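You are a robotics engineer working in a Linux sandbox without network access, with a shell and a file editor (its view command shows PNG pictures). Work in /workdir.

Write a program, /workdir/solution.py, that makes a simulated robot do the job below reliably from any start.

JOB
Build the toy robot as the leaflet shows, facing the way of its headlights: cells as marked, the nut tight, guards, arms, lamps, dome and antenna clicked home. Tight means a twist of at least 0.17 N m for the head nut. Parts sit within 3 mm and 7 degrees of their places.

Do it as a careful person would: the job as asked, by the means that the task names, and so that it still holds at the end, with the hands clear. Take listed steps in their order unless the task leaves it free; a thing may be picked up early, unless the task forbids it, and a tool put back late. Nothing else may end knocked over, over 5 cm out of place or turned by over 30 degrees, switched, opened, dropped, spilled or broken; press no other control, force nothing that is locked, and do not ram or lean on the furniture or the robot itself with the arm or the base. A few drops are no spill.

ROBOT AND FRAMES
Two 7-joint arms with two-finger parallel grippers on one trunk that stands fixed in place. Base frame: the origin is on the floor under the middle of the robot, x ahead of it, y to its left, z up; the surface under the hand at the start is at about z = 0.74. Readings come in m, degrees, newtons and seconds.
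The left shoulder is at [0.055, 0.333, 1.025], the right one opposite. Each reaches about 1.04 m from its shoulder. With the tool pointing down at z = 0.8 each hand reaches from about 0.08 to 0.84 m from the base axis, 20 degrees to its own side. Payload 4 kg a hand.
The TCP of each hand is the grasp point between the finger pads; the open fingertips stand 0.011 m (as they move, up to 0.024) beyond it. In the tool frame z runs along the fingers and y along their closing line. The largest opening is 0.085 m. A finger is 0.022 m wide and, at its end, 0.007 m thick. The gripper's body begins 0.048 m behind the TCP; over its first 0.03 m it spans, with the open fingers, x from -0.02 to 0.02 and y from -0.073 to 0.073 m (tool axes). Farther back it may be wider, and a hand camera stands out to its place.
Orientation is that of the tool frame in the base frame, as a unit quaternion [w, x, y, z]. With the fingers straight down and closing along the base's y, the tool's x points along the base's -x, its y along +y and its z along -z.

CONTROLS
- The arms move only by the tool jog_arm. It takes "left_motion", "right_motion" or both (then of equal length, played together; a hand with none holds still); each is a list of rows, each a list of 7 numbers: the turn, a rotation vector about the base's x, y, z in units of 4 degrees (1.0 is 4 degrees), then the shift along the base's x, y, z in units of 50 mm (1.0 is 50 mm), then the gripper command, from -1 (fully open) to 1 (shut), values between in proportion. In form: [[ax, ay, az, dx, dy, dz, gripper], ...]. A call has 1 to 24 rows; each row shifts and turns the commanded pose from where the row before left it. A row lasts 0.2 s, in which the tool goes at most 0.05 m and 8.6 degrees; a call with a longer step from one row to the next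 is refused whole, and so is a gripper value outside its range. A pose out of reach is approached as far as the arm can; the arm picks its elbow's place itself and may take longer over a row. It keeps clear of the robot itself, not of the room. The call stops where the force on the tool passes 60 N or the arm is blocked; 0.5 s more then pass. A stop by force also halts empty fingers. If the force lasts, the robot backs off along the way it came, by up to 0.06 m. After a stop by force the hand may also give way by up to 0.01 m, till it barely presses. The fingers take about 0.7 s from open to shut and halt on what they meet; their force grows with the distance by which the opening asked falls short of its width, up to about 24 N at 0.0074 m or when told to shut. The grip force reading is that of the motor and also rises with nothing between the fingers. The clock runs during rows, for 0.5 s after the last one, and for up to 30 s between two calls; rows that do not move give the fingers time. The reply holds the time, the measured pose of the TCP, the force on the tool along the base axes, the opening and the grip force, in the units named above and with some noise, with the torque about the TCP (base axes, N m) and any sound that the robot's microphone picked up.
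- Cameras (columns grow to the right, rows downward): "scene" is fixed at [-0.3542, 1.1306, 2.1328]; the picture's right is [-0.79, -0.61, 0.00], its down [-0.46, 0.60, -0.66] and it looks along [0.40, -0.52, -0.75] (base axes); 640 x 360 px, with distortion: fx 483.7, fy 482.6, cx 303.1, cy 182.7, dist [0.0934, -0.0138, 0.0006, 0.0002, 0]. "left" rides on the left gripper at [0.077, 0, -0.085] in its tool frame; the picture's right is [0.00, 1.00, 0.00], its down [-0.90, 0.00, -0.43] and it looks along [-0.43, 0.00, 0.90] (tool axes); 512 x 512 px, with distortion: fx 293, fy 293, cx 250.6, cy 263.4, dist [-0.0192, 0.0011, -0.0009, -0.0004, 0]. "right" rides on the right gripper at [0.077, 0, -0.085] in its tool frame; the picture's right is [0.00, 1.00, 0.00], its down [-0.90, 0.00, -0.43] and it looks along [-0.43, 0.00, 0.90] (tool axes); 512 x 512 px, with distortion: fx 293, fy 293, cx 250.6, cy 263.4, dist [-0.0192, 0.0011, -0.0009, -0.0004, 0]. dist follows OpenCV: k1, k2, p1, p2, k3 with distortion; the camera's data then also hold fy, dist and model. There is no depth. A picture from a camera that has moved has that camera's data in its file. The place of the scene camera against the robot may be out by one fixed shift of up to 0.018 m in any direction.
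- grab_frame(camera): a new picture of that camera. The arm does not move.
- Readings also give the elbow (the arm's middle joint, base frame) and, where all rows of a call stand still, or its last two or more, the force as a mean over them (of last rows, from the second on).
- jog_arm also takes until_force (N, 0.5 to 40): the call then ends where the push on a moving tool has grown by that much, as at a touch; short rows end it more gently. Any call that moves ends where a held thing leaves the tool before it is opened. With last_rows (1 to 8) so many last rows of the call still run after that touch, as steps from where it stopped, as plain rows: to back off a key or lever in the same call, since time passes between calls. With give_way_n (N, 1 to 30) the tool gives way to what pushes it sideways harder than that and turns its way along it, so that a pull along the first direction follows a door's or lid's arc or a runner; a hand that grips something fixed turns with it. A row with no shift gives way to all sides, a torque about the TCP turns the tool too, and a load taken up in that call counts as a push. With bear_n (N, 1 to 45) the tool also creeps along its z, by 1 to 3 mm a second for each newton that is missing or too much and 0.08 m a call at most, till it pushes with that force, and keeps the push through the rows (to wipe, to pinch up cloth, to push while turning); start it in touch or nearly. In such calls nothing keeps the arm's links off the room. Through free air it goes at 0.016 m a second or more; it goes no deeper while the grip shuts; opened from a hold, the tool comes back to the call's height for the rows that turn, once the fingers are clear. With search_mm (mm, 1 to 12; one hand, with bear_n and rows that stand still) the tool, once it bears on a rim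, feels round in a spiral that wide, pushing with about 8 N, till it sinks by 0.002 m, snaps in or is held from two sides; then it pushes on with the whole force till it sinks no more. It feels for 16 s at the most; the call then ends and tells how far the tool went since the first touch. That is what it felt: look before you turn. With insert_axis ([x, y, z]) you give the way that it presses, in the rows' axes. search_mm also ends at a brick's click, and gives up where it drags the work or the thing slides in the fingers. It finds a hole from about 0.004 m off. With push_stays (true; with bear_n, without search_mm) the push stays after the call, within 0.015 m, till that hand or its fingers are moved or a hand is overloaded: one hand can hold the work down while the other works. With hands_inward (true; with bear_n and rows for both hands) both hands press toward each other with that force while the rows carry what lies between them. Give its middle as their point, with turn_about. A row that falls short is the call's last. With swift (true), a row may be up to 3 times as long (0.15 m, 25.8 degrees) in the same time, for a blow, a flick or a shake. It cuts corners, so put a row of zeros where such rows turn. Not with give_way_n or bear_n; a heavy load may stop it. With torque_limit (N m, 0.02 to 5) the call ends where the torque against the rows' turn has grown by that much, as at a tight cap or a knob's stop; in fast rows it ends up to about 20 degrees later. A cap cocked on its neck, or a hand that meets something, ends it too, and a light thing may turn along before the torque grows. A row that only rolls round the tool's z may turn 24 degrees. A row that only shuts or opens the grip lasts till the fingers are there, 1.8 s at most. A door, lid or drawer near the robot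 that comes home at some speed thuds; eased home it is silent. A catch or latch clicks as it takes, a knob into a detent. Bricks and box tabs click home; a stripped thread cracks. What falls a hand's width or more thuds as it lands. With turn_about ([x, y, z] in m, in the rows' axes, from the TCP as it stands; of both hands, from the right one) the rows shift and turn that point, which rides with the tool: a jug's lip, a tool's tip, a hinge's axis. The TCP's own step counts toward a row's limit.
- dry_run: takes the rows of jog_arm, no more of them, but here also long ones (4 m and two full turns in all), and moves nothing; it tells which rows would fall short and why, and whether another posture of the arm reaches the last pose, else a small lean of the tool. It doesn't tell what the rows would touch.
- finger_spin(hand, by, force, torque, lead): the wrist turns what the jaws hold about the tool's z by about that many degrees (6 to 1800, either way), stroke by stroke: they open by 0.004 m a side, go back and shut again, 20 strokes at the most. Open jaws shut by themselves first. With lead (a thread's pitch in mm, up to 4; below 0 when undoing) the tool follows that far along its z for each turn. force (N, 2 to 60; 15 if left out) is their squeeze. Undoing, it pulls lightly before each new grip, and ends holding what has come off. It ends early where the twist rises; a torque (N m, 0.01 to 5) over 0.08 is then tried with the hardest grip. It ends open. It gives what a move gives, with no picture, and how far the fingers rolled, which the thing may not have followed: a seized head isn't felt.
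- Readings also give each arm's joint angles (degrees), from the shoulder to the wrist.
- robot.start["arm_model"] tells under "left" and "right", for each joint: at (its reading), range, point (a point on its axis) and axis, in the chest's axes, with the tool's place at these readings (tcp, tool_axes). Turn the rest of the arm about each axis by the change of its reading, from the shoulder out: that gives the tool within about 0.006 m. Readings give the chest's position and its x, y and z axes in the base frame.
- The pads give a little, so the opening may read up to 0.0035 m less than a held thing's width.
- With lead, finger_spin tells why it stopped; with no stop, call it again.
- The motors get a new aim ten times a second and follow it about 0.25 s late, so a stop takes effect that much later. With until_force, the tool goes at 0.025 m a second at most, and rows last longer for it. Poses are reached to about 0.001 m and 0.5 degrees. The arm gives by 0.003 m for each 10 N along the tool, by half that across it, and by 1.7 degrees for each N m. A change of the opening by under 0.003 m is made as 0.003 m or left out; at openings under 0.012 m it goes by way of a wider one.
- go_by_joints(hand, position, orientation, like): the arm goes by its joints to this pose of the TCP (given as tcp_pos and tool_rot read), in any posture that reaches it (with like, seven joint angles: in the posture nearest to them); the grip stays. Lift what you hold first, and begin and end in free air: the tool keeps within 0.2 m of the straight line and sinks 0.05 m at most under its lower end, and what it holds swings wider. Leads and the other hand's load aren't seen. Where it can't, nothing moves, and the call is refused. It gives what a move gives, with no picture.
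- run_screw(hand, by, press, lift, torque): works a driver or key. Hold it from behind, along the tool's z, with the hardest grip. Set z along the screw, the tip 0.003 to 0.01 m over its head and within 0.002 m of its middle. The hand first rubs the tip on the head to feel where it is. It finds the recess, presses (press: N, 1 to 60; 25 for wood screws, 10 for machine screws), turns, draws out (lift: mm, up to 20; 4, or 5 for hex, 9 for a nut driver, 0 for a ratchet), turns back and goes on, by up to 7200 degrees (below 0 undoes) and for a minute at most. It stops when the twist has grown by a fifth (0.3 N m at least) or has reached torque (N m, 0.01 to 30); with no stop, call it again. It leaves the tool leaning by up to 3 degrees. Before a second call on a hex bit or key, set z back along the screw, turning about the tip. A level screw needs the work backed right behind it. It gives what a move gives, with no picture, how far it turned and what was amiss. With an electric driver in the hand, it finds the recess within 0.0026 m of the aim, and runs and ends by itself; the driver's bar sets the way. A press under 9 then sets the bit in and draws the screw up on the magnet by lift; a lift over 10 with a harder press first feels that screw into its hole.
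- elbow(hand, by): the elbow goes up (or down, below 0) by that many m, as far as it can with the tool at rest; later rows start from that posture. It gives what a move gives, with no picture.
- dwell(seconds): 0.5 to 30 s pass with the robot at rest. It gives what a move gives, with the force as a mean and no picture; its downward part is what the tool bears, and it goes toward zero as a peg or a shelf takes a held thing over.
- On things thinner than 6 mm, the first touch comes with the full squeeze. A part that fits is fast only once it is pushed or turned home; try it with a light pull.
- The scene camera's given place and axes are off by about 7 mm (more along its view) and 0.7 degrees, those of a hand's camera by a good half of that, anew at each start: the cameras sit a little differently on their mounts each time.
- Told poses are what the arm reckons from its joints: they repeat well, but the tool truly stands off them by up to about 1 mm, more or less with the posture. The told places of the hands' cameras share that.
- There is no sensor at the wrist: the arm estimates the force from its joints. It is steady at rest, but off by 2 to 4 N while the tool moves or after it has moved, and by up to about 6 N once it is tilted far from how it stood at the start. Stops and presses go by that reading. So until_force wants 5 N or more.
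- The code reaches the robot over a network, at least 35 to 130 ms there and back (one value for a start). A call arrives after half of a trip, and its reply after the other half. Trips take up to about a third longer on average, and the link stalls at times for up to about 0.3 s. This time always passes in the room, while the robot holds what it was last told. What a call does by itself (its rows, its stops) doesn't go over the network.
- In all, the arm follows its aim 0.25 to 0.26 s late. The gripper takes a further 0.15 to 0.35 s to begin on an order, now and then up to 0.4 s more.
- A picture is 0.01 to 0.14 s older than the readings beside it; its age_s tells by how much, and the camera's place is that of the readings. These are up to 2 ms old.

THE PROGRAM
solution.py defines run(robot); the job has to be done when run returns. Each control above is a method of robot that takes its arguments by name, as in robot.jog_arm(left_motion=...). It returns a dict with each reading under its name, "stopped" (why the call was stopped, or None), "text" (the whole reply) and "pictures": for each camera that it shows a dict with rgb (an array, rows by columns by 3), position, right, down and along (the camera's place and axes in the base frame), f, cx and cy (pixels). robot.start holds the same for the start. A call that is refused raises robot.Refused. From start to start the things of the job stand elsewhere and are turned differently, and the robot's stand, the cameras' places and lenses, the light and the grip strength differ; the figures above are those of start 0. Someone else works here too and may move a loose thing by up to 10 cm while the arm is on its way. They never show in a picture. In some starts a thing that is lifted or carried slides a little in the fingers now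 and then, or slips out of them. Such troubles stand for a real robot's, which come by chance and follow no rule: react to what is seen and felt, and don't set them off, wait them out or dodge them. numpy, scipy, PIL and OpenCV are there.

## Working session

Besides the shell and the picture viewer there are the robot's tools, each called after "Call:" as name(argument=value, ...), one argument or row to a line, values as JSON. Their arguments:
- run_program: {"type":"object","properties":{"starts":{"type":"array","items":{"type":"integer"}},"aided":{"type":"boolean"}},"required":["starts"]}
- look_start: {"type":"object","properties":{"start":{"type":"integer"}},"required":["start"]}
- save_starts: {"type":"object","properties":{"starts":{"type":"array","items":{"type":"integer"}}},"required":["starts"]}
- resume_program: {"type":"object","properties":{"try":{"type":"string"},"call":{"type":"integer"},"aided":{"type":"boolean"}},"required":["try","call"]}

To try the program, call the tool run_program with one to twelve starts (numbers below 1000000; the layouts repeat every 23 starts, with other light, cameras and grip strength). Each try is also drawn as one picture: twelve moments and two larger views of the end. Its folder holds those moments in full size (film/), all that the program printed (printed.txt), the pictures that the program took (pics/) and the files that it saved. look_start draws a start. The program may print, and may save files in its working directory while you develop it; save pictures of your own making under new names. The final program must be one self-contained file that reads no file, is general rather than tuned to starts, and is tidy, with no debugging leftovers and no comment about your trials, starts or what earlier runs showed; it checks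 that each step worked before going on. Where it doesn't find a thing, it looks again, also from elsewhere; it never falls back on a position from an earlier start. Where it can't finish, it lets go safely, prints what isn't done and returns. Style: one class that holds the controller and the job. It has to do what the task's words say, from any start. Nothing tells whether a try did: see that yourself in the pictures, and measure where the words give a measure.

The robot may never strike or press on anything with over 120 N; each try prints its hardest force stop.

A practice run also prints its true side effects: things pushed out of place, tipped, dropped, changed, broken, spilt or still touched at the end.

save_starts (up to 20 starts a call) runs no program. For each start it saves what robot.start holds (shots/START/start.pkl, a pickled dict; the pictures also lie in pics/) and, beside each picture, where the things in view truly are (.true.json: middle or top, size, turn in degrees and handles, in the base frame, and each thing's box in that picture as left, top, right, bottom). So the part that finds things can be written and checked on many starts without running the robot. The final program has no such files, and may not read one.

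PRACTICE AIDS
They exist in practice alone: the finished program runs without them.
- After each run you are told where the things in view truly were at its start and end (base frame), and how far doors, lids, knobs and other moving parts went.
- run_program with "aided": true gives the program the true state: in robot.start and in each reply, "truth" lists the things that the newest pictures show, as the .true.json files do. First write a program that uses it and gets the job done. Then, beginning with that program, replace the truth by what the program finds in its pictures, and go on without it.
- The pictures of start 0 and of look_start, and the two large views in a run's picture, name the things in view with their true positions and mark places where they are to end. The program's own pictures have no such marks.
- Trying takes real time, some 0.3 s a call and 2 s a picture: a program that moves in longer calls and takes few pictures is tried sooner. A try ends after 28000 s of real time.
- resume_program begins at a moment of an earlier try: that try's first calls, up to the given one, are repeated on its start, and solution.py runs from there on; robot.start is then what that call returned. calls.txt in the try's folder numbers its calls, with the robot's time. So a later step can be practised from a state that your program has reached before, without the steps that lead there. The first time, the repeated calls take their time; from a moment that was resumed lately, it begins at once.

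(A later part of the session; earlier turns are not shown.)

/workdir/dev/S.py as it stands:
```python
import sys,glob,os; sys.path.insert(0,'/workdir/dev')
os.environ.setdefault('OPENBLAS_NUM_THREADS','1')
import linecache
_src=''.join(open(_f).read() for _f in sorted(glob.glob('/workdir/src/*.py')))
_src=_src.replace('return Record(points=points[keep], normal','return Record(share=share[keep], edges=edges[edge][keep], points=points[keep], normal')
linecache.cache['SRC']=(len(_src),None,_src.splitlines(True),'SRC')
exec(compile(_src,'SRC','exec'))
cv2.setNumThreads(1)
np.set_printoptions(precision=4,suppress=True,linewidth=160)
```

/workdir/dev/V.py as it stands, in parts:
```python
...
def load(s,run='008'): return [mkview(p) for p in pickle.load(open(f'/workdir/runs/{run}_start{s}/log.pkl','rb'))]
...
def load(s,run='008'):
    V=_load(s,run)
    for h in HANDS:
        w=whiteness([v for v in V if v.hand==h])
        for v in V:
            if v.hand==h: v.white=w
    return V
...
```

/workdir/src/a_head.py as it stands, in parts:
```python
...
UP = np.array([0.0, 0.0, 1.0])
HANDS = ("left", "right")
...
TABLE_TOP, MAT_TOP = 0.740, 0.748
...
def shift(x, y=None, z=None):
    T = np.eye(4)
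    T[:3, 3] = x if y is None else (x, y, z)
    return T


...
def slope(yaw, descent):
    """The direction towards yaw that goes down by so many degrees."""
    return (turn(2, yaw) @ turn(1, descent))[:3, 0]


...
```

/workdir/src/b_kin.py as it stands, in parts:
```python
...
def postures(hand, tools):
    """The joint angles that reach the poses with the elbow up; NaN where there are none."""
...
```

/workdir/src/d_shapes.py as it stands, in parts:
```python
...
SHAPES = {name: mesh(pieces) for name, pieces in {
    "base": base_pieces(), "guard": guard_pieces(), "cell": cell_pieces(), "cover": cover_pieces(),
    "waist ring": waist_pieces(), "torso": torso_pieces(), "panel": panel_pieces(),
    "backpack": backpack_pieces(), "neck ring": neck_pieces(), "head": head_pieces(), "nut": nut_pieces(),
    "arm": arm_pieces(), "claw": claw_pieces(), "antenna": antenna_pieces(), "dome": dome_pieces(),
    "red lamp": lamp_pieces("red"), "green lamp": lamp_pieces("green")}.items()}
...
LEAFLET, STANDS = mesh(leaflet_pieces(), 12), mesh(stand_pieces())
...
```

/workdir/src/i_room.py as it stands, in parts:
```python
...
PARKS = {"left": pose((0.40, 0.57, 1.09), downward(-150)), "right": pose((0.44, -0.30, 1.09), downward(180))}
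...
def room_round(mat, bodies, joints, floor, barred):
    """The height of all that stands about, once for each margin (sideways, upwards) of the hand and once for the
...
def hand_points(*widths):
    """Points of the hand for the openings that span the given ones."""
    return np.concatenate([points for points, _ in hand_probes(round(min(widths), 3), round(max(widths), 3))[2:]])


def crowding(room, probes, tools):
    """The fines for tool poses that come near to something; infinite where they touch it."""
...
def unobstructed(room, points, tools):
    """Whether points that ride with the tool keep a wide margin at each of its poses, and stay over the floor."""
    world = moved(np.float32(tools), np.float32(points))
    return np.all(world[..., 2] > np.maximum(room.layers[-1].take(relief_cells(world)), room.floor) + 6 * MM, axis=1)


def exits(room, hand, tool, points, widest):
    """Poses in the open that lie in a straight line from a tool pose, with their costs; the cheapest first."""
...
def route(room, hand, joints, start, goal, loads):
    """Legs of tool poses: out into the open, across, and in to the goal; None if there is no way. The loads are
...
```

```bash
cd /workdir/dev; python lg.py 019_start151 | cut -c1-250 | tail -70; python lg.py 019_start150 | cut -c1-220 | tail -60
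```

```text
 lowered to 5.6  F [-1. 1.7 1.8]
 #473 t=787 {bear_n: 5, torque_limit: 0.15} row 3 (left hand): the torque grew by the amount asked; the commanded pose is now the measured one F=[0.9 0.1 1.3] z=994.8 w=24.3 | 
 #475 t=839 finger_spin {hand: left, by: 720, lead: 1.0, torque: 0.25, force: 20} F=[-0.1 0.1 -0.1] z=992.7 w=37.1 | fingers rolled: 720.0 strokes: 5
 #477 t=899 finger_spin {hand: left, by: 720, lead: 1.0, torque: 0.25, force: 20} F=[0.4 -1.3 -1.1] z=990.9 w=36.5 | fingers rolled: 720.0 strokes: 5
 #479 t=960 finger_spin {hand: left, by: 720, lead: 1.0, torque: 0.25, force: 20} F=[1.3 -1.2 -0.6] z=991.7 w=36.5 | fingers rolled: 720.0 strokes: 5
 #481 t=983 finger_spin {hand: left, by: 720, lead: 1.0, torque: 0.25, force: 20} the twist at the wrist rose to the torque asked for F=[0.2 -0.4 0.7] z=992.7 w=37.1 | fingers rolled: 17.0 s
 v60 CHECK nut home=True fast=True [-0.9 0.1 0.2 | 0.2 2.9 0.0] m=0.98 lead 8.5 ev 1060
== left arm  #485 t=988 cpu=85 mb=275
 take arm right cost 1.7 lean 18/18 open 28 at [0.49 -0.13 0.75] up 0->0 tip [40. 0. 7.]
 lowered to 0.8  F [2.6 0. 2.9]
 v65 CHECK left arm home=False fast=False [-0.6 -0.1 3.3 | -0.5 4.2 -0.0] m=1.11 lead 0.1 ev 3003
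 v66 CHECK left arm home=True fast=False [0.1 -0.2 2.2 | -1.6 3.5 -0.1] m=1.07 lead 9.4 ev 4770
 PRESS
 v67 toy [0.2 2.0 -0.7 | -0.0 -0.2 -0.2] m=0.90 parent [0.4 -0.2 0.2 | -0.3 -0.2 0.1] m=0.88
 #536 t=1069 {bear_n: 24} F=[-4.2 2. 24.2] z=929.1 w=0.0 | heard: snap
 pressed True left cost 3.0 lean 15
 v68 CHECK left arm home=True fast=True [0.3 0.5 -0.9 | -0.9 -0.2 -0.2] m=1.08 lead 14.4 ev 3211
== right arm  #539 t=1072 cpu=94 mb=287
 take arm right cost 2.3 lean 9/9 open 28 at [0.62 -0.23 0.75] up 1->0 tip [40. 0. 8.]
 v70 toy [-0.1 -2.0 0.5 | -0.0 0.2 -0.0] m=0.97 parent [-0.3 0.3 -0.5 | 0.1 0.3 -0.4] m=0.75
 lowered to 1.5  F [-0.5 -0.7 4.6]
 v73 CHECK right arm home=True fast=False [-0.2 0.0 2.5 | -0.2 3.5 0.5] m=1.12 lead 2.9 ev 3102
 PRESS
 #589 t=1151 {bear_n: 24} F=[-4.2 3.1 23.6] z=928.9 w=0.0 | heard: snap
 pressed True left cost 2.5 lean 0
 v75 CHECK right arm home=True fast=True [0.2 -0.3 0.5 | 0.1 0.8 1.3] m=1.12 lead 11.6 ev 2626
== right claw  #627 t=1204 cpu=103 mb=287
 take claw right cost 2.8 lean 9/10 open 29 at [0.42 -0.32 0.74] up 11->1 tip [-4. -0. 6.]
 lowered to 1.0  F [-3.2 -1.8 5.6]
 v83 CHECK right claw home=True fast=False [0.5 -0.4 2.1 | -0.1 2.2 -0.1] m=0.94 lead 9.2 ev 1523
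== green lamp  #664 t=1260 cpu=107 mb=288
 take green lamp right cost 3.9 lean 27/90 open 25 at [0.32 0.07 0.75] up 63->0 tip [3. 0. 14.]
 v84 inspect [-2.6 0.7 1.5 | 0.1 26.8 -1.8] m=1.10 lead 1.5 1.7 plain 
 !! (the green lamp lies otherwise than planned) take, take
== antenna  #803 t=1490 cpu=130 mb=310
 take antenna right cost 3.4 lean 9/9 open 21 at [0.41 -0.25 0.75] up 0->0 tip [1. 0. 81.]
 #830 t=1530 {uf: 6} row 5 (right hand): touch F=[0.8 -1.7 1.2] z=1006.0 w=9.9 | 
 lowered to 11.3  F [0.9 -1.6 0.7]
 #840 t=1540 {uf: 6} row 5 (right hand): touch F=[0.3 -1.6 1.5] z=1006.0 w=9.9 | 
 lowered to 11.0  F [0.2 -1.6 1.5]
 #850 t=1550 {uf: 6} row 4 (right hand): touch F=[0.9 -0.6 0.7] z=1006.2 w=9.9 | 
 lowered to 11.2 peck [0.9 0. 15. ] F [0.7 -0.7 1. ]
 #860 t=1559 {uf: 6} row 5 (right hand): touch F=[0.8 -0.9 1.3] z=1006.0 w=9.9 | 
 lowered to 10.9 peck [-0.9 0. -15. ] F [0.8 -0.9 1.1]
 #870 t=1569 {uf: 6} row 5 (right hand): touch F=[1.2 -1.1 0.8] z=1006.1 w=9.9 | 
 lowered to 11.0 peck [0. 0.9 -15. ] F [1.2 -1.2 0.9]
 #878 t=1577 {uf: 6} row 5 (right hand): touch F=[0.7 0.1 0.9] z=1005.9 w=9.9 | 
 lowered to 10.8 peck [0. -0.9 15. ] F [0.8 0. 1. ]
 #888 t=1587 {uf: 6} row 5 (right hand): touch F=[0.8 0. 1.6] z=1005.9 w=9.9 | 
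 lowered to 10.8 peck [0.9 0.9 0. ] F [0.9 -0.1 1.4]
 #898 t=1597 {uf: 6} row 5 (right hand): touch F=[-0.3 -0.2 -0.6] z=1006.1 w=9.9 | 
 lowered to 11.1 peck [-0.9 -0.9 0. ] F [-0.2 -0.3 -0.3]
 #908 t=1606 {uf: 6} row 5 (right hand): touch F=[0.1 -0.1 0.8] z=1006.3 w=9.9 | 
 lowered to 11.3 peck [0.9 -0.9 0. ] F [0.1 0. 0.7]
 #918 t=1616 {uf: 6} row 5 (right hand): touch F=[0.9 0. 0.2] z=1006.1 w=9.9 | 
 lowered to 11.3 peck [-0.9 0.9 0. ] F [0.9 0. 0.1]
 !! (the antenna did not go in) [place, insert]
== antenna  #921 t=1619 cpu=136 mb=310
 SET DOWN antenna [0.41 -0.25 0.75]
 v112 held [4.0 -0.1 0.1 | 0.0 5.9 0.1] m=1.07 n=95
 take antenna left cost 3.6 lean 27/27 open 24 at [0.41 -0.25 0.75] up 0->0 tip [1. 0. 22.]
 TRAVEL FAILED left [0.57 0.14 0.96] [-0.2 8.2 -26.9 | -0.2 1.8 0.3] [18.1 55.2 15.8 34.7 -24.3 113.8 -27.4] [[13.03 56.56 0. 36.88 -13.32 110.11 -31.04]]
 !! (the left hand found no way) [place, reach]
== antenna  #955 t=1682 cpu=139 mb=310
 SET DOWN antenna [0.42 -0. 0.76]
 TRAVEL FAILED left [0.39 -0.03 0.8 ] [-125.9 -121.1 -181.2 | 48.2 -77.0 24.9] [25.3 48.7 16.6 50.1 -25.4 106.1 -29.7] [[75.37 67.6 0. 73.14 48.14 87.63 -148.07]]
 !! (the left hand found no way) set_down, reach
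== review  #1017 t=1778
 v123 CHECK nut home=True fast=True [0.0 0.0 0.0 | 0.0 0.0 0.0] m=-0.08 lead 0.0 ev 0
 REVIEW []
##### 019_start150
== backpack  #281 t=465 cpu=63 mb=244
 study backpack
 take backpack right cost 3.1 lean 9/9 open 47 at [0.26 -0.38 0.75] up 0->0 tip [-0. 0. 39.]
 #301 t=503 {} row 15 (right hand): the held thing left the tool; the commanded pose is now the measured one F=[-0.8 1.5 -1.3] z=987.0 w=0.0 | heard: thud
 !! (the backpack slipped out of the fingers) <genexpr>, call
== backpack  #301 t=503 cpu=68 mb=256
 RECOVER backpack [0.48 -0.01 0.93]
 recovered [0.67 -0.19 0.74] merit 1.09
 study backpack
 v42 inspect [11.8 -30.1 18.0 | -83.4 -33.7 0.0] m=1.15 lead 0.0 0.0 UNSURE 
 take backpack right cost 4.3 lean 63/27 open 40 at [0.68 -0.22 0.76] up 90->0 tip [5. -1. 22.]
 SET DOWN backpack [0.46 0.24 0.75]
 take backpack left cost 1.3 lean 0/0 open 47 at [0.46 0.24 0.75] up 0->0 tip [-6. 0. 24.]
 lowered to -1.0  F [1.2 -0.1 1.9]
 v50 CHECK backpack home=True fast=False [-0.2 -0.4 0.3 | -0.0 -0.8 -0.1] m=1.12 lead 5.8 ev 3888
== left arm  #530 t=1045 cpu=102 mb=277
 take arm right cost 1.9 lean 18/18 open 28 at [0.37 -0.3 0.75] up 0->0 tip [40. 0. 7.]
 lowered to 0.6  F [-1.3 -1.2 4. ]
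 v71 CHECK left arm home=True fast=False [-0.3 -0.5 2.7 | -0.4 4.0 -0.3] m=1.11 lead 1.6 ev 2874
 PRESS
 #578 t=1120 {bear_n: 24} F=[-3. 4.1 24.2] z=929.7 w=0.0 | heard: snap
 pressed True left cost 3.0 lean 15
 v73 CHECK left arm home=True fast=True [0.2 -0.4 0.8 | 0.3 1.2 0.1] m=1.09 lead 11.8 ev 1171
== right arm  #581 t=1124 cpu=110 mb=280
 take arm right cost 3.8 lean 4/1 open 23 at [0.4 -0.37 0.75] up 4->1 tip [69. 0. -1.]
 lowered to 0.9  F [-1. -0.5 4. ]
 v78 CHECK right arm home=True fast=False [-0.0 -0.1 2.5 | -0.2 3.5 0.5] m=1.12 lead 5.5 ev 4608
 PRESS
 #629 t=1200 {bear_n: 24} F=[-3. 2.7 22.6] z=929.4 w=0.0 | heard: snap
 pressed True left cost 2.5 lean 0
 v80 CHECK right arm home=True fast=True [-0.6 0.2 0.9 | 0.4 0.6 -1.0] m=1.12 lead 8.9 ev 1431
== red lamp  #736 t=1352 cpu=128 mb=291
 take red lamp left cost 4.3 lean 18/72 open 25 at [0.32 -0.26 0.76] up 90->0 tip [3. 0. 11.]
 v94 held [-0.3 -0.0 -1.9 | -0.0 1.3 0.6] m=0.99 n=114
 #771 t=1408 {uf: 6} row 4 (left hand): touch F=[-0.6 -0.2 2.6] z=970.7 w=14.8 | 
 lowered to 9.0  F [-0.5 0. 2.3]
 #781 t=1417 {uf: 6} row 5 (left hand): touch F=[0.3 -0.3 1. ] z=970.2 w=14.8 | 
 lowered to 8.6  F [-0.3 0.5 0.3]
 #791 t=1425 {uf: 6} row 5 (left hand): touch F=[-1.3 -0.9 1.8] z=970.5 w=14.8 | 
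 lowered to 8.6 peck [0.9 0. 15. ] F [-1.5 -0.8 1.6]
 #801 t=1434 {uf: 6} row 4 (left hand): touch F=[-0.2 -0.4 0.8] z=970.2 w=14.8 | 
 lowered to 8.5 peck [-0.9 0. -15. ] F [-0.1 -0.5 0.8]
 #811 t=1443 {uf: 6} row 4 (left hand): touch F=[-0.9 2.5 1.3] z=970.3 w=14.8 | 
 lowered to 8.4 peck [0. 0.9 -15. ] F [-0.5 3.3 0.7]
 !! (the red lamp has shifted too far in the fingers) insert, align
== red lamp  #819 t=1450 cpu=134 mb=295
 SET DOWN red lamp [0.42 0.21 0.75]
 v101 held [0.3 0.0 -0.7 | 0.1 -3.3 -0.1] m=0.88 n=111
 take red lamp right cost 2.1 lean 1/0 open 25 at [0.42 0.21 0.75] up 1->0 tip [-4. 0. 3.]
 v103 inspect [0.2 2.3 -0.1 | 0.2 0.2 0.0] m=1.16 lead 3.3 4.0 plain 
 v104 toy [1.8 -0.6 -1.9 | -0.1 -0.4 -0.1] m=1.00 parent [-0.1 -0.6 -0.1 | -0.2 0.0 -0.1] m=0.82
 #863 t=1510 {uf: 8} row 3 (right hand): touch F=[-1.7 -0.2 0.5] z=970.5 w=14.8 | heard: snap
 lowered to 2.0  F [-0.4 2.4 -0.7]
 v106 CHECK red lamp home=True fast=True [0.3 -0.9 3.4 | -2.0 -1.2 0.0] m=1.15 lead 0.2 ev 511
```

```bash
cd /workdir/dev; sed -n '/^== antenna/,$p' ../runs/019_start151/log.txt | cut -c1-230 | grep -v "touch F" | head -90
```

```text
== antenna  #803 t=1490 cpu=130 mb=310
  take antenna right cost 3.4 lean 9/9 open 21 at [ 0.41 -0.25  0.75] up 0->0 tip [ 1.  0. 81.]
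    v100 inspect [-0.5 -0.1 0.2 | -0.1 0.1 -0.0] m=1.12 lead 8.3 12.1 plain 
  taken w=9.9/10.0
    v101 held [-0.1 -0.3 -0.1 | 0.3 0.2 -0.0] m=0.94 n=72
    v101 toy [0.3 -0.6 -0.2 | -0.0 -0.0 -0.0] m=0.95 parent [-0.0 -0.0 0.0 | -0.0 0.0 -0.0] m=0.00
    v102 held [-0.8 -0.0 0.1 | 0.1 -0.9 0.0] m=1.01 n=43
    v102 toy [-0.3 0.1 0.2 | 0.0 0.0 0.0] m=0.97 parent [-0.0 0.0 -0.0 | -0.0 -0.0 0.0] m=0.00
  lowered to 11.3 peck [0. 0. 0.] F [ 0.9 -1.6  0.7]
    v103 held [-0.6 -0.0 0.2 | 0.0 -0.8 0.0] m=1.00 n=42
    v103 toy [-0.0 -0.0 0.0 | -0.0 0.0 0.0] m=0.96 parent [0.0 0.0 0.0 | -0.0 0.0 0.0] m=0.00
  lowered to 11.0 peck [0. 0. 0.] F [ 0.2 -1.6  1.5]
    v104 held [-0.4 -0.0 0.1 | 0.1 -0.5 0.0] m=1.00 n=44
    v104 toy [0.1 -0.1 -0.1 | 0.0 -0.0 -0.0] m=0.94 parent [0.0 0.0 -0.0 | 0.0 -0.0 -0.0] m=0.00
  lowered to 11.2 peck [ 0.9  0.  15. ] F [ 0.7 -0.7  1. ]
    v105 held [-0.5 0.0 0.2 | -0.0 -0.7 0.0] m=1.04 n=45
    v105 toy [-0.1 0.1 -0.1 | -0.0 -0.0 -0.0] m=0.94 parent [-0.0 -0.0 0.0 | 0.0 -0.0 0.0] m=0.00
  lowered to 10.9 peck [ -0.9   0.  -15. ] F [ 0.8 -0.9  1.1]
    v106 held [-0.4 0.0 0.0 | 0.0 -0.6 0.1] m=1.04 n=46
    v106 toy [0.1 0.1 0.0 | 0.0 -0.0 -0.0] m=0.94 parent [0.0 0.0 0.0 | -0.0 0.0 -0.0] m=0.00
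  lowered to 11.0 peck [  0.    0.9 -15. ] F [ 1.2 -1.2  0.9]
    v107 held [-0.4 0.0 0.1 | -0.1 -0.4 0.0] m=1.03 n=42
    v107 toy [0.2 -0.2 0.0 | -0.0 0.0 0.0] m=0.96 parent [-0.0 0.0 0.0 | 0.0 -0.0 0.0] m=0.00
  lowered to 10.8 peck [ 0.  -0.9 15. ] F [0.8 0.  1. ]
    v108 held [-0.6 0.0 0.1 | -0.0 -0.9 0.1] m=1.05 n=43
    v108 toy [-0.0 0.3 -0.1 | 0.0 0.0 -0.0] m=0.95 parent [0.0 0.0 -0.0 | -0.0 0.0 -0.0] m=0.00
  lowered to 10.8 peck [0.9 0.9 0. ] F [ 0.9 -0.1  1.4]
    v109 held [-0.0 0.0 -0.1 | -0.0 0.0 0.1] m=0.97 n=49
    v109 toy [-0.2 -0.2 -0.0 | -0.0 0.0 -0.0] m=0.95 parent [0.0 -0.0 0.0 | -0.0 0.0 0.0] m=0.00
  lowered to 11.1 peck [-0.9 -0.9  0. ] F [-0.2 -0.3 -0.3]
    v110 held [-0.1 -0.0 0.0 | 0.0 -0.2 0.0] m=1.00 n=46
    v110 toy [0.1 0.3 -0.0 | 0.0 -0.0 -0.1] m=0.94 parent [0.0 0.0 0.0 | 0.0 0.0 -0.0] m=0.00
  lowered to 11.3 peck [ 0.9 -0.9  0. ] F [0.1 0.  0.7]
    v111 held [-0.2 0.0 0.0 | -0.1 -0.3 0.0] m=0.98 n=48
    v111 toy [-0.1 -0.3 -0.2 | -0.0 0.0 0.0] m=0.95 parent [-0.0 0.0 0.0 | -0.0 -0.0 0.0] m=0.00
  lowered to 11.3 peck [-0.9  0.9  0. ] F [0.9 0.  0.1]
  !! SETBACK RuntimeError('the antenna did not go in') ['place', 'insert']
== antenna  #921 t=1619 cpu=136 mb=310
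  SET DOWN antenna [ 0.41 -0.25  0.75]
    v112 held [4.0 -0.1 0.1 | 0.0 5.9 0.1] m=1.07 n=95
    v113 inspect [0.6 -0.3 1.5 | -0.1 0.0 -0.0] m=1.08 lead 8.7 plain 
  take antenna left cost 3.6 lean 27/27 open 24 at [ 0.41 -0.25  0.75] up 0->0 tip [ 1.  0. 22.]
    v114 inspect [0.3 -0.4 0.0 | 0.0 -0.1 0.0] m=1.12 lead 10.6 15.3 plain 
  taken w=14.1/13.5
    TRAVEL FAILED left [0.57 0.14 0.96] [-0.2 8.2 -26.9 | -0.2 1.8 0.3] [ 18.1  55.2  15.8  34.7 -24.3 113.8 -27.4] [[ 13.03  56.56   0.    36.88 -13.32 110.11 -31.04]]
  !! SETBACK RuntimeError('the left hand found no way') ['place', 'reach']
== antenna  #955 t=1682 cpu=139 mb=310
  SET DOWN antenna [ 0.42 -0.    0.76]
    TRAVEL FAILED left [ 0.39 -0.03  0.8 ] [-125.9 -121.1 -181.2 | 48.2 -77.0 24.9] [ 25.3  48.7  16.6  50.1 -25.4 106.1 -29.7] [[  75.37   67.6     0.     73.14   48.14   87.63 -148.07]]
  !! SETBACK RuntimeError('the left hand found no way') ['put_aside', 'set_down', 'set_down', 'reach']
== antenna  #956 t=1684 cpu=139 mb=311
  SET DOWN antenna [ 0.42 -0.    0.76]
    v115 held [-0.5 0.0 0.1 | 0.2 0.9 -0.2] m=1.12 n=106
    v116 inspect [0.9 -0.5 0.5 | 1.4 -1.3 -4.2] m=0.91 lead 7.1 plain 
  take antenna right cost 6.2 lean 2/90 open 21 at [ 0.42 -0.    0.76] up 92->0 tip [ 3.  0. 87.]
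    v117 inspect [0.2 0.8 1.5 | 0.9 -1.0 1.4] m=0.90 lead 9.9 13.7 plain 
  taken w=9.9/10.0
    v118 held [0.1 -0.5 -0.4 | 0.0 -0.7 -0.6] m=0.99 n=171
    v118 toy [-6.0 2.1 0.2 | 0.4 -0.0 2.4] m=0.47 parent [-0.2 0.1 -0.1 | -0.2 0.3 0.7] m=0.39
    v119 held [-0.0 0.0 -0.2 | -0.0 0.0 -0.1] m=0.98 n=173
    v119 toy [-3.7 4.4 0.7 | 0.1 -0.2 6.5] m=0.55 parent [0.4 0.3 -0.6 | -0.1 -0.7 0.1] m=0.62
  lowered to 11.5 peck [0. 0. 0.] F [ 0.7 -0.3  1.7]
    v120 held [-0.0 0.1 0.4 | 0.1 0.0 0.0] m=0.95 n=171
    v120 toy [0.1 0.8 0.2 | -0.1 -0.1 -0.6] m=0.74 parent [0.5 -0.2 -0.0 | 0.1 -0.5 -0.7] m=0.75
  lowered to 0.5 peck [0. 0. 0.] F [ 0.2 -1.2  3.7]
      #1013 t=1773 jog_arm {'bear_n': 24}  F=[ 0.  -1.6 24.3] z=975.2 w=9.9 | heard: snap
    v121 toy [-0.3 -2.8 0.2 | -0.3 0.3 -0.4] m=0.62 parent [-0.0 0.4 -0.6 | 0.7 -0.0 -1.0] m=0.63
  v121 CHECK antenna home=True fast=True [-0.2 0.6 -0.0 | -0.8 -0.6 -0.0] m=1.05 lead 12.4 ev 2754
== review  #1017 t=1778
    v122 toy [-1.6 1.2 -0.9 | 0.1 0.1 1.4] m=0.93 
    v123 toy [0.4 1.8 0.3 | -0.2 0.0 0.3] m=0.91 
  v123 CHECK nut home=True fast=True [0.0 0.0 0.0 | 0.0 0.0 0.0] m=-0.08 lead 0.0 ev 0
  REVIEW []
== end t=1808
```

```bash
cd /workdir/dev; sed -n '/^== dome/,$p' ../runs/019_start150/log.txt | cut -c1-230 | head -70; cat ../runs/019_start150/printed.txt; ls ../runs/019_start150 | grep -v '^v\|^state'
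```

```text
== dome  #868 t=1516 cpu=137 mb=295
  take dome left cost 0.9 lean 1/0 open 53 at [ 0.25 -0.21  0.75] up 1->0 tip [0. 0. 9.]
    v107 inspect [0.9 -0.4 -0.6 | 0.3 0.9 -0.0] m=1.17 lead 2.6 5.6 plain 
  taken w=42.0/41.6
    v108 held [-0.3 -0.0 -0.8 | 0.0 0.6 0.2] m=0.97 n=134
    v108 toy [0.8 -0.1 0.7 | 0.0 0.0 0.0] m=0.89 parent [0.1 -0.2 0.2 | -0.0 -0.4 -0.2] m=0.70
    v109 held [0.8 -0.1 -2.0 | -0.3 -0.0 -0.0] m=0.97 n=129
    v109 toy [0.0 0.2 0.5 | -0.0 0.0 -0.1] m=0.89 parent [-0.0 -0.0 -0.1 | 0.1 -0.3 0.2] m=0.67
  lowered to 1.8 peck [0. 0. 0.] F [-2.6  2.1  4.8]
      #901 t=1570 jog_arm {'bear_n': 24}  F=[-4.4  4.5 23.4] z=980.8 w=42.0 | heard: snap
    v110 toy [0.2 0.0 -0.6 | -0.0 0.0 0.1] m=0.87 parent [-0.0 -0.0 0.2 | 0.0 -0.0 -0.1] m=0.63
  v110 CHECK dome home=True fast=True [-0.1 -0.0 0.9 | -0.3 2.3 0.0] m=1.13 lead 6.1 ev 5264
== antenna  #905 t=1575 cpu=141 mb=299
  take antenna right cost 2.7 lean 27/28 open 24 at [ 0.31 -0.37  0.75] up 0->1 tip [ 2.  0. 20.]
    v111 inspect [-0.2 -0.1 -0.2 | 0.2 -0.1 -0.0] m=1.10 lead 10.2 14.4 plain 
  taken w=13.6/13.5
    v112 held [-0.5 -0.1 -0.1 | 0.1 1.0 0.1] m=0.74 n=95
    v112 toy [-0.5 -0.9 -0.1 | -0.2 -0.3 -0.2] m=1.03 parent [-0.2 0.4 -0.0 | 0.2 -0.2 -0.0] m=0.83
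    v113 held [-0.1 0.0 -0.0 | -0.1 0.5 0.1] m=0.60 n=93
    v113 toy [0.1 -0.0 0.0 | 0.0 0.0 0.1] m=1.01 parent [-0.2 0.1 0.1 | 0.1 -0.2 0.0] m=0.81
  lowered to 0.2 peck [0. 0. 0.] F [-3.7 -0.2  2.8]
      #937 t=1626 jog_arm {'bear_n': 24}  F=[-4.4 -2.6 24.5] z=927.4 w=13.6 | heard: snap
    v114 toy [-0.2 -0.1 0.1 | 0.1 0.0 0.1] m=0.96 parent [-0.1 -0.2 0.0 | -0.1 0.1 -0.3] m=0.82
  v114 CHECK antenna home=True fast=True [0.5 -0.1 -0.5 | -0.1 0.4 -0.0] m=0.90 lead 7.9 ev 1380
== review  #941 t=1631
    v115 toy LOST
== end t=1679
backpack: the backpack slipped out of the fingers
red lamp: the red lamp has shifted too far in the fingers
the toy is not where it was
LEFT []
t=1679 cpu=152
calls.txt
film
film.png
log.txt
pics
printed.txt
solution.py
```

View /workdir/runs/019_start150/film.png

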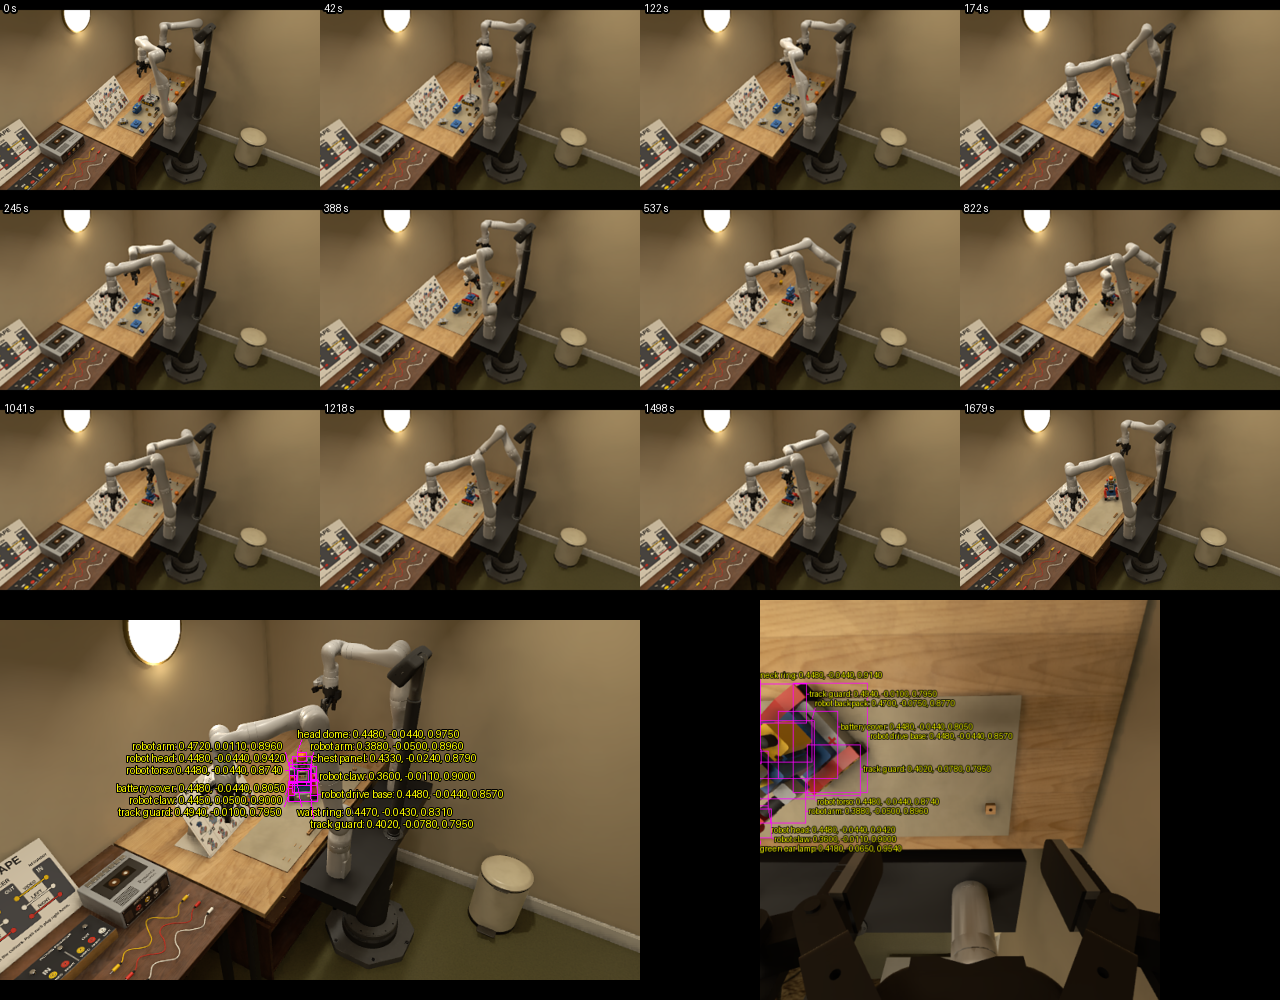

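```bash
cd /workdir/runs/019_start150; tail -22 calls.txt | cut -c1-200; ls film | tail -20; cd /workdir/dev; cat vw.py; cat st.py; cat r5.py
```

```text
947 1643.3 s jog_arm
948 1647.5 s jog_arm
949 1648.3 s jog_arm
950 1649.4 s dwell
951 1649.4 s grab_frame
952 1655.1 s jog_arm
953 1656.5 s jog_arm
954 1657.3 s jog_arm
955 1658.3 s dwell
956 1658.4 s grab_frame
957 1661.0 s jog_arm
958 1661.8 s jog_arm
959 1662.9 s dwell
960 1663.0 s grab_frame
961 1666.5 s jog_arm
962 1667.3 s jog_arm
963 1670.1 s jog_arm
964 1671.0 s jog_arm
965 1672.1 s dwell
966 1672.2 s grab_frame
967 1678.6 s jog_arm
968 1679.4 s jog_arm
00_0s.png
01_42s.png
02_122s.png
03_174s.png
04_245s.png
05_388s.png
06_537s.png
07_822s.png
08_1041s.png
09_1218s.png
10_1498s.png
11_1679s.png
from V import *
import glob,sys
def rdir(run): return glob.glob(f'/workdir/runs/*{run}')[-1] if not str(run).isdigit() else sorted(glob.glob(f'/workdir/runs/*_start{run}'))[-1]
def loadv(run,n,tag='*'):
    run=rdir(run)
    f=sorted(glob.glob(f'{run}/v{n:03d}_{tag}.pkl'))[0]; d=pickle.load(open(f,'rb'))
    v=Record(image=cv2.imread(f'{run}/v{n:03d}.png')[:,:,::-1].copy(),camera=d['camera'],tool=d['tool'],focal=d['focal'],centre=d['centre'],white=d['white'],hand=d['hand'],fingers=fing(round(d['width'],4)),slack=5e-5,play=np.zeros(7),width=d['width'],n=n)
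    v.tones=colour_index(v,v.image).astype(np.int32); v.tag=d['tag']; v.parts=d['parts']; v.mat=d['fixtures'][-1] if d['fixtures'] else None; v.fix=[(LEAFLET,d['fixtures'][0]),(STANDS,v.mat)] if d['fixtures'] else []
    v.focus=[(n,T) for n,T,f in d['parts'] if f]; v.others=[(SHAPES[n],T) for n,T,f in d['parts'] if not f]; v.toy=d.get('toy')
    return v
def show(run,n,half=None,size=400,at=None,plain=False,c=None,gam=0.7):
    v=loadv(run,n); name,T=v.focus[0] if v.focus else ('nut',shift(c if c is not None else moved(v.tool,(0,0,.06)))); sh=SHAPES[name]
    if not v.focus: plain=True; half=half or .05
    c=moved(T,sh.centre if at is None else np.array(at)*MM) if c is None else np.array(c)
    near=[(s,U) for s,U in v.others if np.linalg.norm(moved(U,s.centre)-c)<s.radius+(half or sh.radius)]
    im=draw(v,[(sh,T if not plain else shift(0,0,5)@T)]+([] if plain else near),c,half or sh.radius*1.4,size,gam=gam)
    return label(im,f'{run} v{n} {v.tag}')
def sheet(ims,name='a',cols=3):
    ims=ims+[ims[0]*0]*(-len(ims)%cols)
    cv2.imwrite(f'/workdir/view/{name}.png',np.vstack([np.hstack(ims[i:i+cols]) for i in range(0,len(ims),cols)]))
if __name__=='__main__':
    # vw.py run:n,n,n[p] ...   p = plain
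    ims=[]; size=400; cols=4
    for a in sys.argv[1:]:
        if a.startswith('size='): size=int(a[5:]); cols=1600//size; continue
        run,ns=a.split(':')
        for n in ns.split(','): ims.append(show(run,int(n.rstrip('p')),plain=n.endswith('p'),size=size))
    sheet(ims,'a',min(cols,len(ims)))
# load a saved state for offline planning
from S import *
import pickle,glob,time,resource,cProfile,pstats
rss=lambda:resource.getrusage(0).ru_maxrss/1024
class Unpick(pickle.Unpickler):
    def persistent_load(self, i): return KINDS[i[1:]] if i[0] == 'K' else {'L': LEAFLET, 'S': STANDS, 'F': LEAFLET_FOOT, 'V': None}[i]
def state(run,n):
    f=glob.glob(f'/workdir/runs/{run}/state_{n:04d}.pkl')[0]; d=Unpick(open(f,'rb')).load()
    B=ToyBuilder(Record(start={},Refused=KeyError)); vars(B).update(d)
    for h in HANDS:
        B.state[h+'_joint angles']=d['joints0'][h]
    for p in B.parts: p.views=[]
    return B
def step(l): return [s for s in STEPS if s.label==l][0]
def desc(m):
    if not np.isfinite(m.cost): return 'inf'
    a,b=m.start@m.hold,m.goal@m.hold
    return '%.1f%s %d/%d w%.0f'%(m.cost,m.hand[0],angle(a[:3,2],-UP),angle(b[:3,2],-UP),m.width*1000)
from st import *
import sys
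for run,n,l in (('013_start116',708,'right claw'),('013_start120',1130,'right claw'),('013_start130',940,'dome'),('013_start130',982,'dome'),('013_start130',1022,'dome'),('013_start116',310,'panel'),('013_start130',325,'panel'),('013_start125',324,'panel'),('013_start120',375,'panel')):
    B=state(run,n); st=step(l); part=B.loose(st.kind)[0]
    if part.T is None: part.T=standing(part.kind.shape,turn(2,60)@turn(1,90),np.array([.31,.09,MAT_TOP]))
    part.shunned=[]; B.barred=[]; room=B.room(part); t=time.time()
    d=B.best_fitting(st,part,room,part.T)
    print(run,l,desc(d),(d.hold[0,0].round(2),) if np.isfinite(d.cost) else '', (desc(d.onward),d.onward.hold[0,0].round(2)) if hasattr(d,'onward') else '')
    if d.cost>6.5:
        m=best_stopover(part,room,free_spot(B.room()),side_of(st.seat),d.cost,lambda T:B.best_fitting(st,part,room,T).cost); print('  stop',desc(m),np.isfinite(m.cost) and angle(m.goal[:3,2],UP),time.time()-t)
        points=moved(part.T,part.kind.shape.cloud); top = points[np.argmax(points[:, 2] - 0.1 * np.linalg.norm((points - points.mean(0))[:, :2], axis=1))]
        p=best_press(B.room(),shift(top)); print('  drag',top,p.cost,p.hand,angle(p.tool[:3,2],-UP),way_out(room,B.mat,points))
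```

```bash
cd /workdir/runs/019_start150; sed -n '935,952p' calls.txt; cd /workdir/dev; cat > q1.py <<'E'
from st import *
import sys
for n in (114,115):
    f=glob.glob(f'/workdir/runs/019_start150/v{n:03d}_*.pkl')[0]; d=pickle.load(open(f,'rb'))
    print(f,d['hand'],d['tool'].round(3),d['width']); print(d['toy']['base'].round(3)); 
    print([t for t in d['truth'] if 'base' in str(t)])
E
./py q1.py; ./py vw.py size=512 150:113p,114p,115p; cat ../src/b_kin.py
```

```text
935 1621.7 s jog_arm
936 1623.1 s jog_arm
937 1625.6 s jog_arm
938 1627.6 s jog_arm
939 1629.8 s jog_arm
940 1631.0 s dwell
941 1631.1 s grab_frame
942 1634.3 s jog_arm
943 1638.1 s jog_arm
944 1638.8 s jog_arm
945 1639.9 s dwell
946 1640.0 s grab_frame
947 1643.3 s jog_arm
948 1647.5 s jog_arm
949 1648.3 s jog_arm
950 1649.4 s dwell
951 1649.4 s grab_frame
952 1655.1 s jog_arm
/workdir/runs/019_start150/v114_check.pkl right [[ 0.87   0.006 -0.492  0.472]
 [ 0.007 -1.     0.     0.021]
 [-0.492 -0.004 -0.87   0.958]
 [ 0.     0.     0.     1.   ]] 0.02
[[-1.     0.005  0.002  0.417]
 [-0.005 -1.    -0.002  0.021]
 [ 0.002 -0.002  1.     0.748]
 [ 0.     0.     0.     1.   ]]
[{'name': 'robot drive base', 'centre': [0.417, 0.02, 0.857], 'size': [0.136, 0.128, 0.218], 'yaw': -90.0, 'tilt': 0, 'foot_top_z': [0.748, 0.966]}]
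/workdir/runs/019_start150/v115_look.pkl right [[-0.234 -0.966  0.107  0.398]
 [-0.882  0.258  0.395 -0.051]
 [-0.409 -0.002 -0.913  1.064]
 [ 0.     0.     0.     1.   ]] 0.0852
[[-1.     0.005  0.002  0.417]
 [-0.005 -1.    -0.002  0.021]
 [ 0.002 -0.002  1.     0.748]
 [ 0.     0.     0.     1.   ]]
[{'name': 'robot drive base', 'centre': [0.448, -0.044, 0.857], 'size': [0.136, 0.128, 0.218], 'yaw': -144.0, 'tilt': 0, 'foot_top_z': [0.748, 0.966]}]

# ---------------------------------------------------------------- the arms' kinematics

SIDE = {"left": 1.0, "right": -1.0}
JOINT_LOW = np.array([-175.0, -126.0, -175.0, 2.0, -175.0, -117.0, -175.0])
JOINT_HIGH = np.array([175.0, 126.0, 175.0, 145.0, 175.0, 117.0, 175.0])
UPPER_ARM, FOREARM, WRIST_TO_TCP = 0.4208, 0.3143, 0.3095
MOUNT = pose([0.0769, 0, -0.0847], Rotation.from_euler("zy", [90, -25.5], degrees=True).as_matrix())


def shoulder(hand):
    return np.array([0.06, 0.33 * SIDE[hand], 1.025])


def joint_signs(hand):
    s = SIDE[hand]
    return np.array([-s, 1, s, 1, s, 1, s])


def forward(hand, joints):
    """Tool poses, elbows and wrists for rows of joint angles."""
    s = SIDE[hand]
    a = np.atleast_2d(joints) * joint_signs(hand)
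    T = shift(shoulder(hand)) @ turn(2, a[:, 0]) @ turn(1, a[:, 1]) @ shift(0, 0.0117 * s, 0) @ turn(2, a[:, 2])
    T = T @ shift(0, 0, UPPER_ARM) @ turn(1, a[:, 3])
    elbow = T[:, :3, 3]
    T = T @ shift(0, -0.0129 * s, FOREARM) @ turn(2, a[:, 4]) @ turn(1, a[:, 5])
    return T @ shift(0, 0, WRIST_TO_TCP) @ turn(2, a[:, 6] + 180), elbow, T[:, :3, 3]


def postures(hand, tools):
    """The joint angles that reach the poses with the elbow up; NaN where there are none."""
    tools = np.reshape(tools, (-1, 4, 4))
    wrist = tools[:, :3, 3] - WRIST_TO_TCP * tools[:, :3, 2]
    aim = wrist - shoulder(hand)
    for _ in range(3):
        reach = np.linalg.norm(aim, axis=1, keepdims=True)
        along = aim / reach
        cosine = (UPPER_ARM ** 2 + reach ** 2 - FOREARM ** 2) / (2 * UPPER_ARM * reach)
        near = np.clip(cosine, -0.9999, 0.9999)
        upper = near * along + np.sqrt(1 - near ** 2) * np.cross(along, unit(np.cross(UP, along)))
        a = np.zeros((len(tools), 7))
        a[:, 0] = np.degrees(np.arctan2(along[:, 1], along[:, 0]))
        a[:, 1] = np.degrees(np.arctan2(np.sum(upper[:, :2] * unit(along[:, :2]), axis=1), upper[:, 2]))
        a[:, 3] = angle(upper, aim - UPPER_ARM * upper)
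        aim = aim + wrist - forward(hand, a * joint_signs(hand))[2]
    R = np.swapaxes(turn(2, a[:, 0]) @ turn(1, a[:, 1] + a[:, 3]), 1, 2) @ tools
    a[:, 4] = np.degrees(np.arctan2(R[:, 1, 2], R[:, 0, 2]))
    a[:, 5] = np.degrees(np.arccos(np.clip(R[:, 2, 2], -1, 1)))
    a[:, 6] = np.degrees(np.arctan2(-R[:, 2, 1], R[:, 2, 0]))
    a[np.abs(cosine[:, 0]) > 0.9999] = np.nan
    return a * joint_signs(hand)


def relaxed(hand, tool):
    """A tool pose, leaned a little if the arm would be stretched out at it."""
    axis = unit(np.cross(tool[:3, 2], tool[:3, 3] - shoulder(hand)))
    tools = [nudged(tool, np.r_[0, 0, 0, np.radians(lean) * axis]) for lean in (0, 3, 6, 9)]
    return tools[np.argmax(np.r_[postures(hand, tools[:-1])[:, 3] > 20, True])]


def skeleton(hand, joints):
    """Points of the arm for rows of joint angles: seven of its links (the fifth is the elbow), the wrist, and the hand."""
    tool, elbow, wrist = forward(hand, joints)
    links = [shoulder(hand) + k * (elbow - shoulder(hand)) / 4 for k in range(5)] + [elbow + k * (wrist - elbow) / 3 for k in (1, 2, 3)]
    return np.concatenate([np.stack(links, 1), moved(tool, [(0, 0, -0.2), (0, 0, -0.1), (0, 0, 0), MOUNT[:3, 3]])], axis=1)


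def swivel(hand, joints):
    """How far the elbow has swung from its highest place, in degrees."""
    _, elbow, wrist = forward(hand, joints)
    along, upper = unit(wrist[0] - shoulder(hand)), elbow[0] - shoulder(hand)
    across = unit(np.cross(UP, along))
    return np.degrees(np.arctan2(upper @ across, upper @ np.cross(along, across)))


def follow(hand, joints, tools):
    """The postures of an arm that follows the poses with the least motion of its joints."""
    track, probe = [], np.r_[np.zeros((1, 7)), 0.01 * np.eye(7)]
    for goal in list(tools) + [tools[-1]]:
        T = forward(hand, joints + probe)[0]
        spin = T[1:, :3, :3] @ T[0, :3, :3].T
        slopes = np.c_[T[1:, :3, 3] - T[0, :3, 3], spin[:, 2, 1], spin[:, 0, 2], spin[:, 1, 0]].T / 0.01
        joints = joints + slopes.T @ np.linalg.solve(slopes @ slopes.T + 1e-9 * np.eye(6), offset(goal, T[0]))
        track.append(joints)
    track = np.array(track[:-2] + track[-1:])
    track[np.linalg.norm(forward(hand, track)[0][:, :3, 3] - np.array(tools)[:, :3, 3], axis=1) > 0.02] = np.nan
    return track


def sweep(hand, first, last):
    """Tool poses, at most a row apart, of an arm that goes straight by its joints from one posture to another."""
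    shares = np.linspace(0, 1, 17)
    tools = forward(hand, first + np.outer(shares, last - first))[0]
    ways = np.linalg.norm(np.diff(tools[:, :3, 3], axis=0), axis=1)
    turns = np.degrees(Rotation.from_matrix(tools[1:, :3, :3] @ np.swapaxes(tools[:-1, :3, :3], 1, 2)).magnitude())
    rows = np.r_[0, np.cumsum(np.maximum(np.maximum(ways / 0.036, turns / 7.8), np.abs(last - first).max() / 160 + 1e-6))]
    return forward(hand, first + np.outer(np.interp(eased(rows[-1]) * rows[-1], rows, shares), last - first))[0]
```

```bash
cd /workdir/dev; cat > q1.py <<'E'
from st import *
import sys
def load_view(run,n):
    f=sorted(glob.glob(f'/workdir/runs/{run}/v{n:03d}_*.pkl'))[0]; return pickle.load(open(f,'rb'))
d=load_view('019_start150',114); e=load_view('019_start150',115)
bodies=[(LEAFLET,d['fixtures'][0]),(STANDS,d['fixtures'][1])]+[(SHAPES[n],T) for n,T,f in d['parts']]
joints={h:postures(h,PARKS[h]) for h in HANDS}
room=room_round(d['fixtures'][1],bodies,joints,MAT_TOP+.06,[])
print([T[:3,3] for n,T,f in d['parts'] if n=='antenna'])
tool=d['tool']; w=d['width']
loads=[hand_points(w),hand_points(w,.085),hand_points(.085)]
for c,t in exits(room,'right',tool,*loads[:2]): print(c,(t-tool)[:3,3])
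for direction in (UP,-tool[:3,2],slope(270,-15),slope(270,-55)):
    line=np.array([shift(l*direction)@tool for l in np.arange(15)*.01])
    print(direction,crowding(room,[(loads[0],(4,.4,.05))],line),unobstructed(room,loads[1],line)*1)
legs=route(room,'right',postures('right',tool)[0],tool,e['tool'],loads)
for leg in legs: print([T[:3,3].round(3).tolist() for T in leg])
E
./py q1.py
```

```text
[array([0.4605, 0.0209, 0.8894])]
14.791623480149998 [ 0.     -0.0966  0.0259]
37.1540737207626 [-0.0956 -0.0956  0.0362]
37.65642280015834 [-0.0956  0.0956  0.0362]
41.551351482151496 [-0.1159  0.      0.0311]
[0. 0. 1.] [0.45 0.45 0.45 0.45 0.45 0.05 0.   0.   0.   0.   0.   0.   0.   0.   0.  ] [0 0 0 0 0 0 0 1 1 1 1 1 1 1 1]
[ 0.4925 -0.0004  0.8703] [0.45 0.45 0.45 0.05 0.05 0.   0.   0.   0.   0.   0.   0.   0.   0.   0.  ] [0 0 0 0 0 0 1 1 1 1 1 1 1 1 1]
[-0.     -0.9659  0.2588] [0.45 4.45 4.45 4.45 0.05 0.   0.   0.   0.   0.   0.   0.   0.   0.   0.  ] [0 0 0 0 0 0 0 0 0 0 1 1 1 1 1]
[-0.     -0.5736  0.8192] [0.45 4.45 4.45 4.45 4.45 0.45 0.   0.   0.   0.   0.   0.   0.   0.   0.  ] [0 0 0 0 0 0 0 0 1 1 1 1 1 1 1]
[[0.472, 0.017, 0.959], [0.472, 0.009, 0.961], [0.472, -0.003, 0.965], [0.472, -0.015, 0.968], [0.472, -0.027, 0.971], [0.472, -0.04, 0.974], [0.472, -0.052, 0.978], [0.472, -0.064, 0.981], [0.472, -0.072, 0.983], [0.472, -0.076, 0.984]]
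[[0.47, -0.074, 0.986], [0.468, -0.071, 0.991], [0.464, -0.066, 0.998], [0.46, -0.062, 1.004], [0.455, -0.058, 1.011], [0.45, -0.054, 1.017], [0.445, -0.051, 1.023], [0.44, -0.049, 1.03], [0.434, -0.047, 1.035], [0.429, -0.046, 1.041], [0.423, -0.046, 1.046], [0.417, -0.046, 1.051], [0.41, -0.047, 1.056], [0.404, -0.048, 1.06], [0.4, -0.05, 1.063], [0.398, -0.051, 1.064]]
[[0.398, -0.051, 1.064]]
```

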